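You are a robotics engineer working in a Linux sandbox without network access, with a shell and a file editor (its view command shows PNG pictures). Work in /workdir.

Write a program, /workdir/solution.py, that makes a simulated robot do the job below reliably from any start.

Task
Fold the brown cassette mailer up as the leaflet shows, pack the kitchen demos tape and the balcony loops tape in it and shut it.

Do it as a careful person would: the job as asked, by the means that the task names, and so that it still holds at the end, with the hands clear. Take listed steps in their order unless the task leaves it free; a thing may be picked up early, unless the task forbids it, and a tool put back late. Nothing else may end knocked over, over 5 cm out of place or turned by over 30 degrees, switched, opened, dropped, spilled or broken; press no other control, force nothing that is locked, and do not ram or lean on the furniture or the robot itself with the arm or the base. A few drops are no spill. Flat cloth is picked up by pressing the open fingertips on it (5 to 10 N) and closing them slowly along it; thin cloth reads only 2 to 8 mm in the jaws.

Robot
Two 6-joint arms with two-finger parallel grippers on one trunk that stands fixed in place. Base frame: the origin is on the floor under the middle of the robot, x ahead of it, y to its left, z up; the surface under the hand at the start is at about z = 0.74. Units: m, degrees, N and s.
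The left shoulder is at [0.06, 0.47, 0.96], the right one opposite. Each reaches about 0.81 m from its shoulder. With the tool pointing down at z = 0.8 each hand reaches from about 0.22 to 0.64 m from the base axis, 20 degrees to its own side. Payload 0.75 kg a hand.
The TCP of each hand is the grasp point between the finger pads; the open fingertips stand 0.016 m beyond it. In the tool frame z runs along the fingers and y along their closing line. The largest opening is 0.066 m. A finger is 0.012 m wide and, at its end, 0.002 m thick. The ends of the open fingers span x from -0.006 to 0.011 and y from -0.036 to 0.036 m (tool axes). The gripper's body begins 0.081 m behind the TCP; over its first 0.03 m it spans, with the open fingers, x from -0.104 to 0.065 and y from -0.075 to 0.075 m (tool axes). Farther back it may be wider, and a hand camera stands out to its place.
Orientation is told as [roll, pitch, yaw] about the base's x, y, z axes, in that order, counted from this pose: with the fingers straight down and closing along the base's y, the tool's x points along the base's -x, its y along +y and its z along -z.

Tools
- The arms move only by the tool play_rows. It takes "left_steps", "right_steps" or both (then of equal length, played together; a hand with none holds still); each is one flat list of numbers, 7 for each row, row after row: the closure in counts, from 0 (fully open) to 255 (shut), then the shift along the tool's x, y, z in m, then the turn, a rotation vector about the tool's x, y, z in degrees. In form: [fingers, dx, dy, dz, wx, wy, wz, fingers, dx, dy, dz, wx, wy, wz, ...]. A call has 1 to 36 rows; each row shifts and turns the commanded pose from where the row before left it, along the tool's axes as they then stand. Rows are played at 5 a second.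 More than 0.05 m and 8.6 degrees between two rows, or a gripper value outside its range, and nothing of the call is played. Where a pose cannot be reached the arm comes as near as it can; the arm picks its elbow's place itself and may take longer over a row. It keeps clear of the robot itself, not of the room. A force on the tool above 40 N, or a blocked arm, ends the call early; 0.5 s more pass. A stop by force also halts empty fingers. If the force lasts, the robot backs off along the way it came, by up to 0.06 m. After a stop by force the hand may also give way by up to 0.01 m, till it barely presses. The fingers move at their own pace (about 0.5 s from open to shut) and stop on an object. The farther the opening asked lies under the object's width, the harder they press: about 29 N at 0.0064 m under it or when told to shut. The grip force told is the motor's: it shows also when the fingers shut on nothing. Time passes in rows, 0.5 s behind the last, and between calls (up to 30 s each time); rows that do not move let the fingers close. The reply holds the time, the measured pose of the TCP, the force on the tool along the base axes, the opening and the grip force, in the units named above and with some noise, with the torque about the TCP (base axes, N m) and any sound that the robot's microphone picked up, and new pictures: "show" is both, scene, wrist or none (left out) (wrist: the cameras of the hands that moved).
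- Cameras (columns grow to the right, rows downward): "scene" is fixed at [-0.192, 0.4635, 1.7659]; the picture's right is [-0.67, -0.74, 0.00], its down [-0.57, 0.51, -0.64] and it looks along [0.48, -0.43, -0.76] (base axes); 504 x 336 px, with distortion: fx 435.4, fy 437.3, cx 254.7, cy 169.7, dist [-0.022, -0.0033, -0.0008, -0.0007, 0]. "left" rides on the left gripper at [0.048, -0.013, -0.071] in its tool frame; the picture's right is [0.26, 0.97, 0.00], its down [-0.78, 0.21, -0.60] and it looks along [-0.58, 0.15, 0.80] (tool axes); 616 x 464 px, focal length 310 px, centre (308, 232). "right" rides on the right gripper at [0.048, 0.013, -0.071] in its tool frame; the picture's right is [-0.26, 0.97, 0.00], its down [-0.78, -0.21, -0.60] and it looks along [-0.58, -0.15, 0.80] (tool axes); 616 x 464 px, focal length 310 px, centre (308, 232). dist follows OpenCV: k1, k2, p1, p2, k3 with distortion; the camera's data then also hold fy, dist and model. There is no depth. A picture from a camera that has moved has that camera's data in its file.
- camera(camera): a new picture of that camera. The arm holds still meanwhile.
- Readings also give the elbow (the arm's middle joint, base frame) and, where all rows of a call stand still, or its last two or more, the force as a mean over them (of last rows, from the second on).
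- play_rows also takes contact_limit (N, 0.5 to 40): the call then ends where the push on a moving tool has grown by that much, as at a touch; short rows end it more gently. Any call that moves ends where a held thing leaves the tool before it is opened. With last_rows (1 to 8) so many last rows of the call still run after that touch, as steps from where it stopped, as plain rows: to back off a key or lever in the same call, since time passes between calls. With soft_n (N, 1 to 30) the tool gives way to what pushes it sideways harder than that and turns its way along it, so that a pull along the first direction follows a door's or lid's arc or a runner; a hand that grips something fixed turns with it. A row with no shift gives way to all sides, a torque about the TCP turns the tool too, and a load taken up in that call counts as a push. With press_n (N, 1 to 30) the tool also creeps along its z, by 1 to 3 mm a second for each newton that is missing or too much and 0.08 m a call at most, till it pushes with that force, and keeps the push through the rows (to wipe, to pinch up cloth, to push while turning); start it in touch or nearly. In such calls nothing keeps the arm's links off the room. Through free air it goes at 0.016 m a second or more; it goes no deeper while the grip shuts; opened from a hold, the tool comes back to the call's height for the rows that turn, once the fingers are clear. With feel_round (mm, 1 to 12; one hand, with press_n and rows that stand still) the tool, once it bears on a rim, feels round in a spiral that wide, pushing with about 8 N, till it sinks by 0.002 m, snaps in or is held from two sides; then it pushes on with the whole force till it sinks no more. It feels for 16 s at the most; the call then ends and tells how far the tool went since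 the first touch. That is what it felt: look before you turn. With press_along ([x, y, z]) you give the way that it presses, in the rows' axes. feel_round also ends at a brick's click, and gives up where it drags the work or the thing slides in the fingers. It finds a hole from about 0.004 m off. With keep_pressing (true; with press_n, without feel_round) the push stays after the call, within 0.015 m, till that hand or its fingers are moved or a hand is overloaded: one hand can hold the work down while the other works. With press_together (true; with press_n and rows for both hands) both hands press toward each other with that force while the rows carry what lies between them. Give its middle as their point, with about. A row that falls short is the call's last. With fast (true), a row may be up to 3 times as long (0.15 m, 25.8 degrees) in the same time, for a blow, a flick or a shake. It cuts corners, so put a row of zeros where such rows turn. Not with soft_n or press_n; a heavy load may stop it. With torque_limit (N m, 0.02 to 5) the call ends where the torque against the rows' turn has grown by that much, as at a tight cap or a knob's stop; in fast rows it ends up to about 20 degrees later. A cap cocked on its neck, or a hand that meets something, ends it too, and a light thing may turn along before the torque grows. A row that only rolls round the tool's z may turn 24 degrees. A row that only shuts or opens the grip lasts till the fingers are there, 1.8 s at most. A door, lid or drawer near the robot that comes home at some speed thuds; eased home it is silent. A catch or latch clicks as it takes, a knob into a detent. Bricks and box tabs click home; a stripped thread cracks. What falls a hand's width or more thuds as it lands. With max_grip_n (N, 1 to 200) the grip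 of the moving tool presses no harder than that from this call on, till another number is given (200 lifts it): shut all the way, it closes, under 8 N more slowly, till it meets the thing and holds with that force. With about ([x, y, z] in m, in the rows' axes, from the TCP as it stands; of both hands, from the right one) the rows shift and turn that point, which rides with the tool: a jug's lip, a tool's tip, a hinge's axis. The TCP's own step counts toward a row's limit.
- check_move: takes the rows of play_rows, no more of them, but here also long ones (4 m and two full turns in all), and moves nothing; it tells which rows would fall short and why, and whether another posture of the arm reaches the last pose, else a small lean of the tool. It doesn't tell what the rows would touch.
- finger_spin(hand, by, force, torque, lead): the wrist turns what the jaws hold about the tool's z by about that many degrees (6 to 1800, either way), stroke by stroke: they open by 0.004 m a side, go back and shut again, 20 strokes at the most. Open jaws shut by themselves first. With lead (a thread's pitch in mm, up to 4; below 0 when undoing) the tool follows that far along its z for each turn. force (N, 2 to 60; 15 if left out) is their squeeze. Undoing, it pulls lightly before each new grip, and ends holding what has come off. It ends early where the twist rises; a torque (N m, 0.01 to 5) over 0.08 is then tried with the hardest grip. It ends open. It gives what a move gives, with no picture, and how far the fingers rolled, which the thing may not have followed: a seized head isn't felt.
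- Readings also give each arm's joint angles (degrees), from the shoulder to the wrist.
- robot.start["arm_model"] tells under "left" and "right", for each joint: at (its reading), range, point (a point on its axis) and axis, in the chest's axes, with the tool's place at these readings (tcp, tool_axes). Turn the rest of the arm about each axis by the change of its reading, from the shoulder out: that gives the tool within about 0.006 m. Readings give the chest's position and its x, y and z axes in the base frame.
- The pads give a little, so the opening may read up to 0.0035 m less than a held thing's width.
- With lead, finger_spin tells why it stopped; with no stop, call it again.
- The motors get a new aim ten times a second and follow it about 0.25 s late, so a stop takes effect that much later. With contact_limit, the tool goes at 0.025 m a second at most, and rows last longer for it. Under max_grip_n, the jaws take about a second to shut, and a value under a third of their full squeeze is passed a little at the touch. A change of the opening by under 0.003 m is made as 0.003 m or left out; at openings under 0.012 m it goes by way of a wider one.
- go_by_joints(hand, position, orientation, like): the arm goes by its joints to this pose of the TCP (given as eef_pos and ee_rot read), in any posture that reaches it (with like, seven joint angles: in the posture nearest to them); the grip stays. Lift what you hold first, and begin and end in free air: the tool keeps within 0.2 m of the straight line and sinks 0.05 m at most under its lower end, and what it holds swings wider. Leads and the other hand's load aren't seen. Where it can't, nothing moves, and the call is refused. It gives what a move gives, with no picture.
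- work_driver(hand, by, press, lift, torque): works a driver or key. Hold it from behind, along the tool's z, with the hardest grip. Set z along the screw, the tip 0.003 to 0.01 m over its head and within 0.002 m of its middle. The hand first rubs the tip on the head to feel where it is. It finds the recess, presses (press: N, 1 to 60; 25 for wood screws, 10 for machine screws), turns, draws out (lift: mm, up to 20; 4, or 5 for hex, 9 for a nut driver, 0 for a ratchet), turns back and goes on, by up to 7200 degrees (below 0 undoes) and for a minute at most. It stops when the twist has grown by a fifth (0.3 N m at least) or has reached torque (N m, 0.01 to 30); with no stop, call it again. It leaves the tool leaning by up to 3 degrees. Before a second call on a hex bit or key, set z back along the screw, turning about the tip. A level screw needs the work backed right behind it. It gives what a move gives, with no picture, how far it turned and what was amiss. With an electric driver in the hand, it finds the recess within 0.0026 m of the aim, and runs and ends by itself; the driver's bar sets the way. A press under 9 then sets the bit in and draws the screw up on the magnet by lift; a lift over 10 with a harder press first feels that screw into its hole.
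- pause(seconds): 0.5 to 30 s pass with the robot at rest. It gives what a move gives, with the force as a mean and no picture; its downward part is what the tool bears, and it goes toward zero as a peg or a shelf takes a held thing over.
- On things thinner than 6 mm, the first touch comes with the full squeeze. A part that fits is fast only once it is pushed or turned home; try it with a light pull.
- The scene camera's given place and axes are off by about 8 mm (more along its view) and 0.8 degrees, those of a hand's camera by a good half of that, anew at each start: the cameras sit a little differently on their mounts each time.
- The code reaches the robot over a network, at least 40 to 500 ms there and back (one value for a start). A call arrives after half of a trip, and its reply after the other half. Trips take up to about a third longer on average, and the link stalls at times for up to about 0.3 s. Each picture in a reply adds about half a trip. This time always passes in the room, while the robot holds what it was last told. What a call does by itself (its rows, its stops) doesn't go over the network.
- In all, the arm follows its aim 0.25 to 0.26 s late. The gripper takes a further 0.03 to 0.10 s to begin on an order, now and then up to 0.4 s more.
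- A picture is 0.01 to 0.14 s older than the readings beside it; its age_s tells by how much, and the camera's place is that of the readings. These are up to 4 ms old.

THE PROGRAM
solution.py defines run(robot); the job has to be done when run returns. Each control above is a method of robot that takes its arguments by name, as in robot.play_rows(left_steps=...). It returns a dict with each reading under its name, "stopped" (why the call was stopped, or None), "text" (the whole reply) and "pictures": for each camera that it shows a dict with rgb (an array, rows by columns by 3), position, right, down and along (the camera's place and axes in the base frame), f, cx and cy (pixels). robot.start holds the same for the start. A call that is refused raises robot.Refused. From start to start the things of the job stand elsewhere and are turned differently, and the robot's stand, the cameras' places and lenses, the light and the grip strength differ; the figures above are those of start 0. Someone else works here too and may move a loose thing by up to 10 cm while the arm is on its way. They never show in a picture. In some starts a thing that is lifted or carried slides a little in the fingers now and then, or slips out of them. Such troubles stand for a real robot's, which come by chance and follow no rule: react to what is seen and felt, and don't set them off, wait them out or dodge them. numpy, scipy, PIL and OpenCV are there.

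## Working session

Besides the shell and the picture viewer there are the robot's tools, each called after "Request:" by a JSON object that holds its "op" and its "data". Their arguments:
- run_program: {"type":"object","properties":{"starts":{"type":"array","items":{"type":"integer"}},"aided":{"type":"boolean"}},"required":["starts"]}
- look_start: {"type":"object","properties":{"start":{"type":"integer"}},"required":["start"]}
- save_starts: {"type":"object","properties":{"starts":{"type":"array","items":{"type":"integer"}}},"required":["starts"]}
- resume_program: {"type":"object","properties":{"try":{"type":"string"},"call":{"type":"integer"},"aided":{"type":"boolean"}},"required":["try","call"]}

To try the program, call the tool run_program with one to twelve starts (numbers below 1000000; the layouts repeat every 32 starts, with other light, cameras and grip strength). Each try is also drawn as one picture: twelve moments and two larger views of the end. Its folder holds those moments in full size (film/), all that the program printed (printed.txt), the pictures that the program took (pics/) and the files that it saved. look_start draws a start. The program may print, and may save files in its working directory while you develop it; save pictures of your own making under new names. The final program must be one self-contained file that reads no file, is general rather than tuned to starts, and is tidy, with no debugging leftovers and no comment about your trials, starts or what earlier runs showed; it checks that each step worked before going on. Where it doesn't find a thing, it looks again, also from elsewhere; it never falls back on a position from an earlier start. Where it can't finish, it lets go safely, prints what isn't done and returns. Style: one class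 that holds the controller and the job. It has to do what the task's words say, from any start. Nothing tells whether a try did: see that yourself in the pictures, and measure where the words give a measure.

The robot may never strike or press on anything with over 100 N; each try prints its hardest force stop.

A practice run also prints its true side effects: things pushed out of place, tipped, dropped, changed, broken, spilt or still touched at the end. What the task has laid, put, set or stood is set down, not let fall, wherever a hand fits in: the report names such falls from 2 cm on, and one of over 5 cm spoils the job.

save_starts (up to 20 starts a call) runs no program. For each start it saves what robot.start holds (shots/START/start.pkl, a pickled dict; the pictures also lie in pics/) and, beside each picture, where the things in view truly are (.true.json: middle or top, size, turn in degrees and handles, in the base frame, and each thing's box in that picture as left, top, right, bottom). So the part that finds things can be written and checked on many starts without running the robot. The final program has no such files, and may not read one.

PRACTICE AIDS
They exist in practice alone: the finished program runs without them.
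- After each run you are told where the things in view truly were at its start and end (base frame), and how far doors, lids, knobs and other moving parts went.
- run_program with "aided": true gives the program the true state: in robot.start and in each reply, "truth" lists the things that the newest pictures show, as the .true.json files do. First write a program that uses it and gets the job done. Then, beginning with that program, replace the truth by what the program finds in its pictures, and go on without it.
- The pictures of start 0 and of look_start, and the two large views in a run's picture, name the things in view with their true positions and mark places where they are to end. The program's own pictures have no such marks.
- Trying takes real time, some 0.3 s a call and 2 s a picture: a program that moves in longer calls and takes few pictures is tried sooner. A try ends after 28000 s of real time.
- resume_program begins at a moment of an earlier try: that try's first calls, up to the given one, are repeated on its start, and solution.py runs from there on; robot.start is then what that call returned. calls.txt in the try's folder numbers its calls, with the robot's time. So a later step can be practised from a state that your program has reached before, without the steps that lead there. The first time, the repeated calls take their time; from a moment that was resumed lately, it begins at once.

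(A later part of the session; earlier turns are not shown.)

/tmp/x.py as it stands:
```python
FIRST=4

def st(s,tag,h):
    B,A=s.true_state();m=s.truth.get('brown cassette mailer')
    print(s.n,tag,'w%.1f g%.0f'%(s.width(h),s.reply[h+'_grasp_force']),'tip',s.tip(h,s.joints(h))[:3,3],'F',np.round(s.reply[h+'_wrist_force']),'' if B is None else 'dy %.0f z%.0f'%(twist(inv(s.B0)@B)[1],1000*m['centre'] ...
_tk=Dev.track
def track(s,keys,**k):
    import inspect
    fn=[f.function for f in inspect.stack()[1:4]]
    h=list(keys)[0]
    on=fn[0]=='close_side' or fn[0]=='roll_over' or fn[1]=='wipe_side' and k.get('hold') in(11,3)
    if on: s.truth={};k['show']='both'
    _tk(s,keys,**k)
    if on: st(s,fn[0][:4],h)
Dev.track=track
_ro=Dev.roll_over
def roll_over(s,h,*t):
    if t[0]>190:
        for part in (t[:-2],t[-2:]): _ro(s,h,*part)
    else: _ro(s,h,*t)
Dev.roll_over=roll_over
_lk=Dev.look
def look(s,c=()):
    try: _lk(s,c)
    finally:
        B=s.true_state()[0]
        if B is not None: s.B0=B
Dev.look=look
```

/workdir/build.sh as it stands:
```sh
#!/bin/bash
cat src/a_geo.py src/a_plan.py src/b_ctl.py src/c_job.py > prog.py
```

```bash
cd /workdir; cat src/a_plan.py src/b_ctl.py
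```

```text
# ---------------------------------------------------------------- the plan

TRIES = 10
# Places of the mailer (x, y, yaw in the robot's frame) at which the hands reach the work of each stage.
BACK_STATION = (312, 215, 0)
FRONT_STATION = (415, 225, -14)
EAR_STATION = (345, 195, -6)
RIGHT_STATION = (338, 125, -5)
BOX_STATION = (360, 112, -10)
# For each long wall: the grip's x and heading on its ear, the ear's course, the deepest bend, the angle at rest.
WALL_FOLDS = {"back": (76, 239, (54, 37, -5, -22, -22), 134, 79), "front": (-76, -43, (56, 35, 0, -20, -32), 153, 88)}
# Postures of a hand as (yaw, fore, out): for the calibration views, and at the start and end of a sweep.
SURVEY = [(15, 0, 0), (0, 20, 25), (-25, -15, 30), (-45, 10, -10), (-70, 20, 15), (-90, -15, 10), (-110, 5, 35),
          (-135, -10, -5), (-160, 15, 20), (-180, -15, 15), (-150, 0, 40), (-100, 15, 30), (-60, 0, 35), (-10, 5, 40)]
EAR_POSTURES = {"left front ear": ((30, -10, 35), (0, 8, 41)), "left back ear": ((-70, 0, 48), (-5, 22, 43)),
                "right front ear": ((-52, 6, 22), (-100, -2, 44)), "right back ear": ((-55, 30, 24), (-16, 25, 33))}
WING_POSTURES = {"left": {0: (60, -28, 50), 140: (56, 17, 62), 172: (56, 33, 62)},
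                 "right": {0: (-89, -29, 43), 140: (-57, 7, 60), 168: (-57, 17, 60)}}
# While rolling a side: the finger's x, and the courses of the hand's out, fore and yaw.
SIDE_POSTURES = {"left": (-12, (30, 15, 10), (-10, -3), (50, 0)), "right": (-6, (48, 25, 13), (-3, 7), (52, 0))}


class MailerPacker:
    """The controller of both arms, and the job."""

    def __init__(self, robot):
        self.robot = robot
        self.reply = robot.start
        self.box = np.eye(4)
        self.angles = dict.fromkeys(PANELS, 0.)
        self.creased = []
        self.seated = []
        self.packed = []
        self.views = []
        self.attempt = 0
        self.clicks = 0
        self.arms = {}
        for h in SIGN:
            picture = robot.start["pictures"][h]
            u, _, v = np.linalg.svd(np.c_[picture["right"], picture["down"], picture["along"]])
            self.arms[h] = SimpleNamespace(
                base=np.eye(4), zero=np.zeros(6), tool=np.eye(4),
                mount=inv(self.reading(h)) @ pose(1000 * np.array(picture["position"]), u @ v),
                goal=self.joints(h), command=self.reading(h), drifted=True, opening=OPEN,
                way=np.zeros(6), bias=np.zeros(6), wrench=np.zeros(6))

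    # ------------------------------------------------------------ moving

    def call(self, tool, **arguments):
        try:
            self.reply = getattr(self.robot, tool)(**arguments)
        except self.robot.Refused as refusal:
            raise Setback(f"the robot refused a move: {refusal}") from refusal
        self.clicks += str(self.reply.get("heard")).count("click")

    def reading(self, h):
        axes = Rotation.from_euler("xyz", self.reply[f"{h}_ee_rot"], degrees=True).as_matrix()
        return pose(1000 * np.array(self.reply[f"{h}_eef_pos"]), axes) @ DOWN

    def joints(self, h):
        return inverse(h, self.reading(h), np.radians(np.delete(self.reply[f"{h}_joint angles"], 2)))

    def width(self, h):
        return 1000 * self.reply[f"{h}_width"]

    def tcp(self, h, q):
        """Where the TCP truly is at these joint readings, in the robot's frame."""
        arm = self.arms[h]
        return arm.base @ forward(h, q + arm.zero) @ arm.tool

    def tip(self, h, q):
        return inv(self.box) @ self.tcp(h, q) @ TIP

    def goal(self, h):
        return self.tip(h, self.arms[h].goal)

    def solve(self, h, T, near=None, flipped=False):
        arm = self.arms[h]
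        return inverse(h, inv(arm.base) @ self.box @ T @ inv(arm.tool @ TIP), near, flipped) - arm.zero

    def command(self, h, q):
        """Make q the arm's goal and return the TCP pose that has to be commanded for it."""
        arm = self.arms[h]
        arm.way = np.clip(arm.way + (q - arm.goal) / np.radians(.08), -1, 1)
        arm.goal = q
        arm.command = forward(h, q + lead(h, q, arm.way, arm.wrench) + arm.bias)
        return arm.command

    def play(self, paths, **options):
        """Play equally long lists of (pose, opening), one for each moving hand."""
        solved = {}
        for h, path in paths.items():
            q, solved[h] = self.arms[h].goal, []
            for T, _ in path:
                q = self.solve(h, T, q)
                if not in_range(q):
                    raise Setback(f"the {h} arm would pass a joint's limit")
                solved[h].append(q)
        rows, source = {h: [] for h in paths}, []
        for i in range(len(path)):
            legs = {h: (self.arms[h].command, self.command(h, solved[h][i])) for h in paths}
            count = max(steps_between(A, B, 45, 8.3) for A, B in legs.values())
            source += [i] * count
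            for h, (A, B) in legs.items():
                self.arms[h].opening = opening = paths[h][i][1]
                for k in range(count):
                    step = twist(inv(between(A, B, k / count)) @ between(A, B, (k + 1) / count))
                    rows[h].append([np.clip(255 * (1 - opening / OPEN), 0, 255), *step[:3] / 1000, *step[3:]])
        for first in range(0, len(source), 36):
            self.call("play_rows", **{f"{h}_steps": np.ravel(rows[h][first:first + 36]).tolist() for h in paths},
                      **options)
            stop = self.reply["stopped"] or next((key for key in self.reply if "out of reach" in key), None)
            if stop:
                held = {h: [(self.goal(h), arm.opening)] * len(path) for h, arm in self.arms.items()}
                self.take_stock()
                if "left the tool" not in stop:
                    raise Setback(stop)
                row = min(first + int(re.search(r"in row (\d+)", stop).group(1)), len(source) - 1)
                return self.play({h: rest[source[row]:] for h, rest in {**held, **paths}.items()}, **options)

    def take_stock(self):
        """A stop has reset the commands of both arms to where they then were."""
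        for h, arm in self.arms.items():
            arm.goal, arm.drifted = self.joints(h), True
            arm.command = forward(h, arm.goal + lead(h, arm.goal, np.zeros(6), np.zeros(6)) / 2)

    def track(self, keys, step=25, angle=6, hold=0, **options):
        """Move the hands together in straight legs through their lists of (pose, opening)."""
        paths = {h: [(self.goal(h), self.arms[h].opening)] for h in keys}
        for leg in zip(*keys.values()):
            count = max(steps_between(paths[h][-1][0], T, step, angle) for h, (T, _) in zip(keys, leg))
            for h, (T, opening) in zip(keys, leg):
                start, was = paths[h][-1]
                paths[h] += [(between(start, T, k / count), was + (opening - was) * k / count)
                             for k in range(1, count + 1)]
        self.play({h: path[1:] + path[-1:] * hold for h, path in paths.items()}, **options)

    def move(self, h, *poses, opening=None, **options):
        """Move one hand through poses; with none, it stays where it is."""
        if opening is not None:
            self.arms[h].opening = opening
        self.track({h: [(T, self.arms[h].opening) for T in poses or [self.goal(h)]]}, **options)

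    def swing(self, h, T, opening=None, flipped=False, angle=7):
        """Move a hand through free air by its joints."""
        arm = self.arms[h]
        arm.bias = np.zeros(6)
        arm.opening = arm.opening if opening is None else opening
        q = self.solve(h, T, flipped=flipped)
        if flipped or arm.goal[4] < 0 or arm.drifted:
            command = self.command(h, q)
            self.call("go_by_joints", hand=h, position=(command[:3, 3] / 1000).tolist(),
                      orientation=Rotation.from_matrix((command @ DOWN)[:3, :3]).as_euler("xyz", degrees=True).tolist(),
                      like=np.insert(np.degrees(q), 2, 0).tolist())
            arm.drifted = False
            if self.reply["stopped"]:
                self.take_stock()
                raise Setback(self.reply["stopped"])
        count = int(np.degrees(abs(q - arm.goal)).max() / 12) + 1
        while True:
            poses = [self.tip(h, between_joints) for between_joints in np.linspace(arm.goal, q, count + 1)]
            if all(steps_between(A, B, 35, angle) == 1 for A, B in zip(poses, poses[1:])):
                return self.play({h: [(T, arm.opening) for T in poses[1:]]})
            count += 1

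    def settle(self, h):
        """Correct the command until the hand stands within a millimetre of its goal."""
        arm = self.arms[h]
        for _ in range(4):
            q = self.joints(h)
            if norm((self.goal(h) - self.tip(h, q))[:3, 3]) < 1:
                return
            error = arm.goal - q
            arm.bias += np.where(np.sign(error) * arm.way > .9, .8, .4) * error
            arm.way = np.where(abs(error) > np.radians(.1), np.sign(error), arm.way)
            self.move(h, hold=1)

    def approach(self, h, *poses, **options):
        self.move(h, *poses, hold=1, **options)
        self.settle(h)

    def press(self, h, down, finger=0, fore=0):
        """From the next move on, push with these forces (N), through one fingertip or both."""
        arm = self.arms[h]
        force = self.box[:3, :3] @ [-fore, 0, -down]
        lever = self.tcp(h, arm.goal)[:3, :3] @ (TIP[:3, 3] + [0, 34 * finger, 0])
        arm.wrench = np.r_[force, np.cross(lever, force)]

    def held_up(self, h):
        """How far above its goal the hand has come to rest."""
        return (self.tip(h, self.joints(h)) - self.goal(h))[2, 3]

    def check_grip(self, h, what, least, most):
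        if not least <= self.width(h) <= most:
            raise Setback(f"the {h} hand does not hold {what}: it is {self.width(h):.1f} mm open")

    def let_go(self):
        """Open both hands where they are and draw them out along their fingers."""
        for h in SIGN:
            self.press(h, 0)
            start, opening = self.goal(h), min(max(self.width(h) + 14, 22), OPEN)
            if start[2, 3] < 220:
                for T in (start, back(start, 45), shift(0, 20 * SIGN[h], 40) @ back(start, 70)):
                    with suppress(Setback):
                        self.move(h, T, opening=opening, step=15, hold=2, max_grip_n=200)

    # ------------------------------------------------------------ seeing

    def view(self, h, picture=None):
        if picture is None:
            self.move(h, hold=1, show="wrist")
            picture = self.reply["pictures"][h]
        view = SimpleNamespace(hand=h, joints=self.joints(h), opening=self.width(h), focal=picture["f"],
                               centre=np.array([picture["cx"], picture["cy"]]))
        view.camera = self.tcp(h, view.joints) @ self.arms[h].mount
        read_colours(view, picture["rgb"])
        return view

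    def go_to_lookout(self, h):
        """Bring a hand to its own side of the mailer, high up, with its camera on it."""
        x, y = self.box[:2, 3]
        point = (np.clip(x - 10, 290, 400), y + 135) if h == "left" else (np.clip(x - 10, 290, 330), min(y - 135, 0))
        self.swing(h, inv(self.box) @ aim(h, (*point, TABLE + 255), -90, 0, 20 if h == "left" else 8), OPEN)

    def search_box(self, views, angles):
        """The mailer's rough place anywhere on the table."""
        bodies = solids(np.eye(4), angles)

        def score(x):
            return overlap(views, "card", [body @ place(*x).T for body in bodies])

        grid = [(x, y, yaw) for x in range(230, 500, 35) for y in range(-110, 340, 35) for yaw in range(-48, 49, 16)]
        found = [climb(score, x, (16, 16, 8)) for x in sorted(grid, key=score)[-4:]]
        return place(*max(found, key=lambda item: item[1])[0])

    def fit_box(self, views, box, changed):
        """Fit the mailer's place and angles, from a place near by and for any angle of the changed creases."""
        angles = dict(self.angles)
        for _ in range(2):
            bodies = solids(np.eye(4), angles)
            x, _ = climb(lambda x: overlap(views, "card", [body @ place(*x).T for body in bodies]),
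                         (*box[:2, 3], yaw_of(box)), (8, 8, 4), 3)
            box = place(*x)
            for name in changed:
                angles.update(max(states(name), key=lambda state: overlap(views, "card", solids(box, angles | state))
                                  - .3 * sum(abs(angle - self.angles[part]) for part, angle in state.items())))
        slack = {name: 3 for name in PANELS if angles[name]} | dict.fromkeys(changed, 12)
        if angles["lid"] == 90:
            del slack["lid"]  # A shut lid has no edge of its own in the silhouette.
        return fit_outline(views, box, angles, (20, 20, 10), (1.2, 1.2, 1.2, .25, .25, .25), slack, (9, 5, 3))

    def locate(self, views, changed):
        self.views = views
        fits = [self.fit_box(views, self.box, changed)]
        if fits[0].quality < .7:
            rough = self.search_box(views, self.angles)
            fits += [self.fit_box(views, rough, creases) for creases in (changed, (*WALLS_UP, *changed))]
        return max(fits, key=lambda fit: fit.quality)

    def look(self, changed=()):
        """Measure the mailer's place and angles with both hand cameras."""
        for h in sorted(SIGN, key=lambda h: self.goal(h)[2, 3]):
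            self.go_to_lookout(h)
        fit = self.locate([self.view(h) for h in SIGN], changed)
        if fit.quality < .6 or norm((fit.box - self.box)[:3, 3]) > 40:
            self.box = fit.box
            for h in SIGN:
                self.go_to_lookout(h)
                self.move(h, shift(-15, 25 * SIGN[h], 15) @ self.goal(h), hold=1)
            fit = self.locate([self.view(h) for h in SIGN], changed)
        if fit.quality < .4:
            raise Setback("the mailer is not to be seen")
        self.box, self.angles = fit.box, fit.angles

    def survey(self, h):
        """Pictures of the flat blank from many postures of one arm."""
        self.swing(OTHER[h], inv(self.box) @ aim(OTHER[h], (300, -400 * SIGN[h], 1010)))
        views, heights = [], (130, 170, 120, 190, 150)
        for i, (yaw, fore, out) in enumerate(SURVEY):
            T = aim(h, (0, 0, 0), yaw, fore, out)
            gaze, height = T[:3, :3] @ [-.33, .15 * SIGN[h], 1], heights[i % len(heights)]
            target = (self.box @ [25, 35 * SIGN[h], 0, 1])[:3]
            camera = target + gaze / gaze[2] * (height + 85)
            T[:3, 3] = camera - T[:3, :3] @ (self.arms[h].mount - TIP)[:3, 3]
            T[0, 3] = np.clip(T[0, 3], 280, 460)
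            try:
                q = self.solve(h, inv(self.box) @ T)
            except Setback:
                continue
            if in_range(q, 8) and q[4] > .35 and q[2] > .55 and len(views) < 10:
                self.swing(h, inv(self.box) @ T, (OPEN, 50, OPEN, 35, OPEN, 20)[len(views) % 6])
                views.append(self.view(h))
        return views

    def calibrate(self):
        """Find each arm's joint errors and its camera's mount, with the flat blank as the target."""
        self.box = self.search_box([self.view(h, self.robot.start["pictures"][h]) for h in SIGN], self.angles)
        for _ in range(3):
            for h in SIGN:
                self.go_to_lookout(h)
            self.box = self.search_box([self.view(h) for h in SIGN], self.angles)
            views = self.survey("left") + self.survey("right")
            if self.adjust(views):
                return
        raise Setback("the cameras could not be calibrated on the blank")

    def adjust(self, views):
        """Fit both arms and the blank's place to the views; tell whether they agree."""
        for h, arm in self.arms.items():
            arm.mount = fit_mount([view for view in views if view.hand == h], arm.mount)
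        bodies, good = solids(np.eye(4), self.angles), []
        for view in views:
            view.camera = self.tcp(view.hand, view.joints) @ self.arms[view.hand].mount
            x, _ = climb(lambda x: overlap([view], "card", [body @ place(*x).T for body in bodies]),
                         (*self.box[:2, 3], yaw_of(self.box)), (16, 16, 6))
            fit = fit_outline([view], place(*x), self.angles, [1e-3] * 3, (30, 30, 30, 6, 6, 6), {}, (16, 8, 4, 3))
            if fit.quality > .6 and fit.hits > 80:
                view.seen = inv(fit.box) @ fit.cameras[0]
                spread = 2.25 * inv(fit.information[3:, 3:]) + np.diag([.3] * 3 + [.06] * 3) ** 2
                view.weight = np.linalg.cholesky(inv(spread)).T
                good.append(view)
        slack, rough = np.r_[np.tile([3] * 6 + [3] * 3 + [.17] * 3 + [2, 2, 1], 2), 50, 50, 20], self.box

        def apply(x):
            x = x * slack
            for arm, part in zip(self.arms.values(), (x[:15], x[15:30])):
                arm.zero, arm.tool, arm.base = np.radians(part[:6]), from_twist(part[6:12]), shift(*part[12:])
            self.box = rough @ shift(*x[30:32]) @ turn(z=x[32])

        def residuals(x):
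            apply(x)
            return np.concatenate([view.weight @ twist(inv(self.box @ view.seen) @ self.tcp(view.hand, view.joints)
                                                       @ self.arms[view.hand].mount) for view in good] + [x])

        if min(sum(view.hand == h for view in good) for h in SIGN) < 5:
            return False
        result = least_squares(residuals, np.zeros(33), loss="soft_l1", f_scale=2)
        agree = np.sqrt(np.mean(result.fun[:-33] ** 2)) < 2.5
        apply(result.x * agree)
        return agree
```

```bash
cd /workdir; cat runs/092_start83/log.txt | tail -40; ls runs/092_start83 | head -40; cat dev/x1.py; cat dv.sh lg.sh; cat dev/hook.py 2>/dev/null | head -80
```

```text
48 CAL True good [10, 9] cpu 6 [ 1.   0.3  0.1 -4.7  3.8 -1.6] [-0.7 -0.3 -0.5  5.6  1.2  1.5]
52 t106 box 318,78,-23 e[-12.5   3.6   0.3] q0.94 c0 
64 t127 box 312,192,-21 e[-13.5   3.2   0.1] q0.92 c0 ba=-0 lbe=0/0
79 t155 box 310,194,-20 e[-14.2   4.   -0.1] q0.91 c0 ba=-0 lbe=0/0
96 t185 box 309,193,-19 e[-14.4   4.   -0.2] q0.92 c0 ba=-0 lbe=5/6
113 t215 box 307,192,-19 e[-14.1   4.    0.2] q0.92 c0 ba=-0 lbe=14/15
127 t244 box 304,188,-18 e[-13.4   3.7   0.6] q0.91 c0 ba=-0 lbe=29/29
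141 t269 box 314,210,-0 e[-11.9   8.   -0.2] q0.96 c0 ba=-0/-0 lbe=29/30
162 t346 box 423,212,-8 e[-12.5   6.8   0.2] q0.90 c0 
stopped by hook
cal48.pkl
calls.txt
film
film.png
log.txt
look113.pkl
look127.pkl
look141.pkl
look162.pkl
look52.pkl
look64.pkl
look79.pkl
look96.pkl
pics
printed.txt
s113.pkl
s127.pkl
s141.pkl
s162.pkl
s52.pkl
s64.pkl
s79.pkl
s96.pkl
solution.py

WATCH=('left outer','left top','left inner','left back ear','left front ear','back','front');HAND='left';FROM=0
_call=Dev.call
def call(s,tool,**a):
    import inspect
    names=[f.function for f in inspect.stack(0)]
    on=s.n>=FROM-1 and tool=='play_rows' and 'look' not in names and any(k in names for k in STEPS)
    if on: a['show']='both';s.truth={}
    _call(s,tool,**a)
    if on:
        B,A=s.true_state();w=[n for n in names if n not in('call','play','track','move','approach','attain','succeeds','run')][0]
        print(s.n,w,'w%.1f'%s.width(HAND),'tip',s.tip(HAND,s.joints(HAND))[:3,3],'err',(s.tip(HAND,s.joints(HAND))-s.goal(HAND))[:3,3],'F',np.round(s.reply[HAND+'_wrist_force']),
              '' if B is None else twist(inv(s.box)@B)[[0,1,5]],' '.join(f'{short(k)}={A[k]:.0f}' for k in WATCH if k in A))
Dev.call=call
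#!/bin/bash
# dv.sh RESUME LOOKS UNTIL
./build.sh; (cat prog.py dev/hook.py; echo "RESUME=${1:-None};LOOKS=${2:-999};UNTIL='${3}'"; [ -n "$4" ] && cat $4) > solution.py; python3 -c "import solution"
#!/bin/bash
# lg.sh run [from line] [lines]
for d in runs/$1*; do echo "== $d"; tail -n +${2:-1} $(find $d -name log.txt) | cut -c1-190 | head -${3:-99}; done


# ================= development hook
import pickle, time
np.set_printoptions(precision=1, suppress=True, linewidth=200)
NAMES={'front wall':'front','back wall':'back','lid':'lid','tuck flap':'flap',**{f'{s} {n}':f'{s} {k}' for s in SIGN for n,k in(('front ear','front ear'),('back ear','back ear'),('outer wall','outer'),('wall top','top'),('inner wall','inner'),('lid wing','wing'))}}
def short(n): return ''.join(w[0] for w in n.split()) if ' ' in n else n[:2]
class Stop(Exception): pass
class Dev(MailerPacker):
    def __init__(s,robot):
        s.n=0;s.seen=[];s.truth={};s.skip=0;s.looks=0
        if RESUME:
            s.__dict__.update(pickle.load(open(f'/workdir/runs/{RESUME[0]}/s{RESUME[1]}.pkl','rb')));s.robot=robot;s.reply={**s.reply,**robot.start};s.clicks=0;s.creased=getattr(s,'creased',[]);s.seated=getattr(s,'seated',['right'] if FIRST==5 else ['right','left'] if FIRST>5 else []);s.skip=1;s.looks=0
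        else: super().__init__(robot)
    def call(s,tool,**a):
        s.n+=1;super().call(tool,**a)
        if s.reply.get('stopped'): print(' ',s.n,'STOP',s.reply['stopped'][:80])
        if s.reply.get('heard'): print(' ',s.n,'heard',s.reply['heard'])
        for t in s.reply.get('truth',[]): s.truth[t['name']]=t
    def view(s,h,picture=None):
        v=super().view(h,picture);p=picture or s.reply['pictures'][h]
        s.seen.append(dict(n=s.n,hand=h,joints=v.joints,opening=v.opening,focal=v.focal,centre=v.centre,camera=v.camera,png=cv2.imencode('.png',p['rgb'])[1]));return v
    def mark(s):
        pickle.dump({k:({x:y for x,y in v.items() if x!='pictures'} if k=='reply' else v) for k,v in s.__dict__.items() if k not in('robot','seen','views')},open(f's{s.n}.pkl','wb'))
    def true_state(s):
        m=s.truth.get('brown cassette mailer')
        return (place(1000*m['centre'][0],1000*m['centre'][1],m['yaw']+90) if m else None),{NAMES[n[22:]]:t['now'] for n,t in s.truth.items() if n[22:] in NAMES}
    def calibrate(s):
        if not RESUME: super().calibrate()
    def adjust(s,views):
        prior=pickle.dumps((s.box,s.arms));t=time.process_time();ok=super().adjust(views)
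        pickle.dump((prior,s.seen[-len(views):],s.true_state()),open(f'cal{s.n}.pkl','wb'))
        print(s.n,'CAL',ok,'good',[sum(hasattr(v,'seen') and v.hand==h for v in views) for h in SIGN],'cpu %.0f'%(time.process_time()-t),*[np.degrees(a.zero) for a in s.arms.values()]);return ok
    def locate(s,views,changed):
        t=time.process_time();fit=super().locate(views,changed);s.fit=(fit.quality,fit.hits,time.process_time()-t)
        pickle.dump((s.box,dict(s.angles),changed,s.seen[-len(views):],s.true_state(),list(s.packed)),open(f'look{s.n}.pkl','wb'));return fit
    def look(s,changed=()):
        if s.skip:
            s.skip=0;s.views=[s.view(h) for h in SIGN if FIRST in(6,7,0)];return
        s.truth={};super().look(changed);B,A=s.true_state()
        print(f"{s.n} t{s.reply['clock']:.0f} box {s.box[0,3]:.0f},{s.box[1,3]:.0f},{yaw_of(s.box):.0f}",'' if B is None else f'e{twist(inv(B)@s.box)[[0,1,5]]}',f'q{s.fit[0]:.2f} c{s.fit[2]:.0f}',
              ' '.join(f"{short(k)}={v:.0f}"+(f"/{A[k]:.0f}" if k in A else '') for k,v in s.angles.items() if k in changed or 'outer' in str(changed) and k.startswith(changed[-1][:4]) and k[-3:] in('top','ner') or abs(v-A.get(k,v))>5))
        s.mark();s.looks+=1
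        if s.looks>=LOOKS: raise Stop
    def find_tape(s,name):
        k=len(s.seen);s.truth={};T=super().find_tape(name);t=s.truth.get(name);pickle.dump((name,s.seen[k:],t),open(f'tape{s.n}.pkl','wb'))
        print(' ',s.n,name,T[:2,3],'%.1f'%yaw_of(T),t and (t['centre'],t['yaw']+90));return T
    def centre_tape(s,name,offset,top):
        t=s.truth.get(name);B=s.true_state()[0];print('  centre',offset,t and ((inv(B)@[*np.array(t['centre'])*1000,1])[:3],t['yaw']-yaw_of(B),t['tilt']),colour_patch(s.views,TAPES[name],s.box@shift(z=top),(52,76),TAPE[::2])[1]);super().centre_tape(name,offset,top)
        t=s.truth.get(name)
    def pack_tape(s,name):
        if s.packed: s.where(s.packed[-1])
        super().pack_tape(name)
    def crease_flap(s): s.where(s.packed[-1]);super().crease_flap()
    def where(s,name):
        t=s.truth.get(name);B=s.true_state()[0];top=3+17*len(s.packed);P,e=colour_patch(s.views,TAPES[name],s.box@shift(z=top),(52,76),TAPE[::2]);print('  lies',P[:2,3],'%.0f'%yaw_of(P),e,t and B is not None and (inv(B)@[*np.array(t['centre'])*1000,1])[:3])
    def held_up(s,h):
        d=super().held_up(h);print('  held up %.1f'%d,end='');return d
    def succeeds(s,*a):
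        ok=super().succeeds(*a);s.bad=getattr(s,'bad',0)+(not ok)
        if s.bad>3 or s.attempt>5: s.look(a[1] if len(a)>1 else ());raise Stop
        return ok
    def attain(s,done,step,changed):
        if UNTIL and getattr(step,'func',step).__name__==UNTIL: raise Stop
        super().attain(done,step,changed)
def run(robot):
    import contextlib
    with open('log.txt','w',buffering=1) as f,contextlib.redirect_stdout(f):
        try: Dev(robot).run()
        except Stop: print('stopped by hook')
    L=open('log.txt').read().splitlines();print(sum('Setback' in l for l in L),'setbacks;',L[-1][:100])
FIRST=0
_st=MailerPacker.stages
Dev.stages=lambda s:list(_st(s))[FIRST:]
def _sq(s):
    MailerPacker.square_back(s);s.truth={};s.move('left',hold=1,show='scene');A=s.true_state()[1];print('  squared',*[f'{short(k)}={A[k]:.0f}' for k in('front','back','left back ear','left front ear') if k in A])
Dev.square_back=_sq
def _cs(s,h):
    n=s.n;MailerPacker.close_side(s,h);print('  close_side calls',s.n-n)
Dev.close_side=_cs
```

```bash
cd /workdir; (echo "STEPS=('lift_ear',)"; cat dev/x1.py; echo "WATCH=('back','left back ear')") >/tmp/x.py; ./dv.sh "('092_start83',64)" 2 "" /tmp/x.py; grep -h "lbe=\|lfe=" runs/09[0-2]_*/log.txt | grep -v "rfe\|fr=[89]. *[0-9]* ba" | awk '{print $5,$NF,$(NF-1)}' | head -0; for d in runs/092_*; do echo $d $(grep -E "(ba=-?0(/-?0)? lbe|fr=-?[0-9](/-?[0-9])? lfe)" $d/log.txt | awk '{for(i=1;i<=NF;i++) if($i~/^l[bf]e=/) printf "%s ",$i}'); done
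```

```text
runs/092_start59 lbe=-0/0 lbe=11/12 lbe=31/32 lbe=31/31 lbe=32/32 lfe=13/12 lfe=34/33 lfe=35/33
runs/092_start62 lbe=0/0 lbe=11/12 lbe=31/31 lbe=31/31 lfe=12/12 lfe=31/30 lfe=31/30
runs/092_start63 lbe=-0/0 lbe=13/13 lbe=31/31 lbe=31/31 lfe=12/12 lfe=31/29
runs/092_start65 lbe=0/0 lbe=13/12 lbe=31/30 lbe=30/30 lfe=11/11 lfe=29/28 lfe=29/29
runs/092_start66 lbe=-0/0 lbe=13/12 lbe=27/27 lbe=28/28 lfe=4/4 lfe=14/13 lfe=31/30 lfe=32/30
runs/092_start67 lbe=1/0 lbe=13/12 lbe=30/29 lbe=29/30 lfe=14/13 lfe=30/29
runs/092_start68 lbe=-0/0 lbe=12/13 lbe=29/30 lfe=6/5 lfe=14/13 lfe=27/25
runs/092_start83 lbe=0/0 lbe=0/0 lbe=5/6 lbe=14/15 lbe=29/29 lbe=29/30
```

Request:
{"op": "resume_program", "data": {"try": "092_start83", "call": 64, "aided": true}}

```text
start 83: the program ran to its end; ended at 190 s after 32 calls; force stops 0; side effects: none; picture: runs/093_start83/film.png
truly, at the start (base frame, m): brown cassette mailer middle [0.328, 0.07, 0.741], turned -113.0 degrees; kitchen demos tape middle [0.434, -0.173, 0.784], turned -87.0 degrees; brown cassette mailer inside top [0.331, 0.069, 0.743], turned -113.0 degrees; balcony loops tape middle [0.438, -0.253, 0.784], turned -87.0 degrees; brown cassette mailer left outer wall middle [0.371, 0.174, 0.741], turned to -0.0 degrees (shut 90.0, open 0.0); brown cassette mailer right inner wall middle [0.259, -0.092, 0.741], turned to 0.0 degrees (shut 90.0, open 0.0); brown cassette mailer left front ear middle [0.294, 0.196, 0.741], turned to -0.0 degrees (shut 90.0, open 0.0); brown cassette mailer left wall top middle [0.384, 0.204, 0.741], turned to 0.0 degrees (shut 90.0, open 0.0); brown cassette mailer front wall middle [0.253, 0.102, 0.741], turned to 0.0 degrees (shut 90.0, open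 0.0); brown cassette mailer right wall top middle [0.272, -0.063, 0.741], turned to 0.0 degrees (shut 90.0, open 0.0); tape stand middle [0.436, -0.213, 0.753], turned -87.0 degrees; brown cassette mailer left back ear middle [0.441, 0.134, 0.741], turned to 0.0 degrees (shut 90.0, open 0.0); brown cassette mailer right back ear middle [0.362, -0.055, 0.741], turned to 0.0 degrees (shut 90.0, open 0.0); brown cassette mailer back wall middle [0.403, 0.039, 0.741], turned to -0.0 degrees (shut 90.0, open 0.0); brown cassette mailer left inner wall middle [0.396, 0.233, 0.741], turned to 0.0 degrees (shut 90.0, open 0.0); brown cassette mailer right outer wall middle [0.284, -0.033, 0.741], turned to -0.0 degrees (shut 90.0, open 0.0)
truly, at the end (base frame, m): brown cassette mailer middle [0.319, 0.183, 0.742], turned -110.0 degrees; kitchen demos tape middle [0.434, -0.173, 0.784], turned -87.0 degrees; brown cassette mailer inside top [0.323, 0.181, 0.743], turned -110.0 degrees; balcony loops tape middle [0.438, -0.253, 0.784], turned -87.0 degrees; brown cassette mailer left front ear middle [0.279, 0.307, 0.742], turned to 0.0 degrees (shut 90.0, open 0.0); brown cassette mailer right inner wall middle [0.258, 0.017, 0.742], turned to 0.0 degrees (shut 90.0, open 0.0); brown cassette mailer left wall top middle [0.369, 0.319, 0.742], turned to 0.0 degrees (shut 90.0, open 0.0); brown cassette mailer left outer wall middle [0.357, 0.288, 0.742], turned to 0.1 degrees (shut 90.0, open 0.0); brown cassette mailer right wall top middle [0.269, 0.046, 0.742], turned to 0.0 degrees (shut 90.0, open 0.0); brown cassette mailer left inner wall middle [0.379, 0.348, 0.742], turned to -0.0 degrees (shut 90.0, open 0.0); brown cassette mailer right back ear middle [0.359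, 0.058, 0.742], turned to 0.2 degrees (shut 90.0, open 0.0); brown cassette mailer right outer wall middle [0.28, 0.077, 0.742], turned to 0.0 degrees (shut 90.0, open 0.0); brown cassette mailer left back ear middle [0.428, 0.249, 0.752], turned to 28.2 degrees (shut 90.0, open 0.0); brown cassette mailer right lid wing middle [0.439, 0.04, 0.742], turned to 0.1 degrees (shut 90.0, open 0.0); brown cassette mailer front wall middle [0.243, 0.21, 0.742], turned to 0.1 degrees (shut 90.0, open 0.0); brown cassette mailer right front ear middle [0.208, 0.113, 0.742], turned to -0.0 degrees (shut 90.0, open 0.0)
truly, parts that move: brown cassette mailer left outer wall turns from 90 (shut) to 0 (open) degrees: -0 at the start, -0 to 0.1 on the way, 0.1 at the end; brown cassette mailer right inner wall turns from 90 (shut) to 0 (open) degrees: 0 at the start, 0 to 0 on the way, 0 at the end; brown cassette mailer left front ear turns from 90 (shut) to 0 (open) degrees: -0 at the start, -0 to -0 on the way, 0 at the end; brown cassette mailer left wall top turns from 90 (shut) to 0 (open) degrees: 0 at the start, 0 to 0 on the way, 0 at the end; brown cassette mailer front wall turns from 90 (shut) to 0 (open) degrees: 0 at the start, 0 to 0.1 on the way, 0.1 at the end; brown cassette mailer right wall top turns from 90 (shut) to 0 (open) degrees: 0 at the start, 0 to 0 on the way, 0 at the end; brown cassette mailer left back ear turns from 90 (shut) to 0 (open) degrees: 0 at the start, 0 to 61.2 on the way, 28.2 at the end; brown cassette mailer right back ear turns from 90 (shut) to 0 (open) degrees: 0 at the start, 0 to 0.2 on the way, 0.2 at the end
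0 setbacks; stopped by hook
```

```bash
cd /workdir; ./lg.sh 093
```

```text
== runs/093_start83
67 swing w65.5 tip [73.4 98.4 70.9] err [-2.6  1.6  1.9] F [-5.  3.  1.] [13.5 -3.2 -0.1] ba=0 lbe=0
68 lift_ear w65.5 tip [75.8 96.9  7.3] err [-0.2  0.1  2.3] F [ 1. -1.  2.] [13.5 -3.2 -0.1] ba=0 lbe=0
69 settle w65.5 tip [76.6 97.2  5.3] err [0.6 0.4 0.3] F [ 2. -1.  2.] [13.5 -3.2 -0.1] ba=0 lbe=0
70 lift_ear w65.5 tip [76.2 97.1  1.9] err [0.2 0.3 0.4] F [ 1. -0.  2.] [13.5 -3.2 -0.1] ba=0 lbe=0
71 lift_ear w65.5 tip [75.1 97.4 -0.8] err [-0.9  0.6 -2.3] F [ 5. -3. 22.] [13.5 -3.2 -0.1] ba=0 lbe=0
72 lift_ear w62.2 tip [74.9 96.  -0.7] err [-1.1 -0.7 -2.2] F [ 4. -2. 20.] [13.5 -3.2 -0.1] ba=0 lbe=0
73 lift_ear w59.4 tip [74.  92.3 14.3] err [-2.   0.6 -1.7] F [ 2. -0. 15.] [12.6 -3.6 -0.1] ba=0 lbe=35
74 lift_ear w59.1 tip [73.3 92.8 16. ] err [-2.7  1.  -2.5] F [-2.  1. -3.] [12.2 -2.7 -0.1] ba=-0 lbe=12
75 lift_ear w66.1 tip [74.7 96.8 17.6] err [-1.3  1.4 -2.6] F [ 5. -5. -3.] [12.6 -3.6 -0.1] ba=0 lbe=12
76 lift_ear w66.1 tip [ 76.   83.8 113. ] err [-0.   1.  -4.4] F [-1.  1. -4.] [12.6 -3.6 -0.1] ba=0 lbe=12
80 t158 box 310,193,-21 e[-14.1   3.8   0.4] q0.92 c0 ba=-0/0 lbe=12/12
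81 swing w66.1 tip [75.3 96.9 70.8] err [-0.7  1.1  1.8] F [-6.  3.  1.] [14.1 -3.9 -0.4] ba=0 lbe=12
82 lift_ear w66.1 tip [77.5 94.8  8.4] err [ 1.5 -1.   3.4] F [ 1. -1.  3.] [14.1 -3.9 -0.4] ba=0 lbe=12
83 settle w66.1 tip [75.3 95.7  4.1] err [-0.7 -0.2 -0.9] F [-0.  0.  1.] [14.1 -3.9 -0.4] ba=0 lbe=12
84 settle w66.1 tip [74.7 95.9  4.7] err [-1.3  0.1 -0.3] F [-4.  1.  2.] [14.1 -3.9 -0.4] ba=0 lbe=12
85 settle w66.1 tip [76.  96.7  4.7] err [-0.   0.9 -0.3] F [-4.  2.  2.] [14.1 -3.9 -0.4] ba=0 lbe=12
86 lift_ear w66.1 tip [76.8 96.9  1.6] err [0.8 1.1 0.1] F [-4.  2.  2.] [14.1 -3.9 -0.4] ba=0 lbe=12
87 lift_ear w66.1 tip [76.6 97.2 -0.5] err [ 0.6  1.4 -2. ] F [ 2. -4. 23.] [14.1 -3.9 -0.4] ba=0 lbe=12
88 lift_ear w61.3 tip [76.4 95.5 -0.5] err [ 0.4 -0.3 -2. ] F [ 3. -4. 20.] [14.1 -3.9 -0.4] ba=0 lbe=12
89 lift_ear w53.8 tip [73.6 88.2 19.3] err [-2.4  2.9 -2. ] F [ 0.  2. 17.] [11.9 -3.7  0.6] ba=0 lbe=61
90 lift_ear w52.4 tip [73.8 87.5 22. ] err [-2.2  2.2 -1.7] F [ 0.  0. -3.] [11.3 -5.   0.6] ba=-0 lbe=28
91 lift_ear w65.5 tip [74.2 90.6 25.5] err [-1.8  0.7 -2. ] F [ 5. -6. -4.] [11.6 -5.9  0.6] ba=0 lbe=28
92 lift_ear w65.5 tip [ 75.5  70.8 116. ] err [-0.5 -0.4 -4.9] F [-1.  2. -3.] [11.6 -5.9  0.6] ba=0 lbe=28
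96 t190 box 307,191,-20 e[-14.    3.5   0.1] q0.92 c0 ba=-0/0 lbe=28/28
stopped by hook
```

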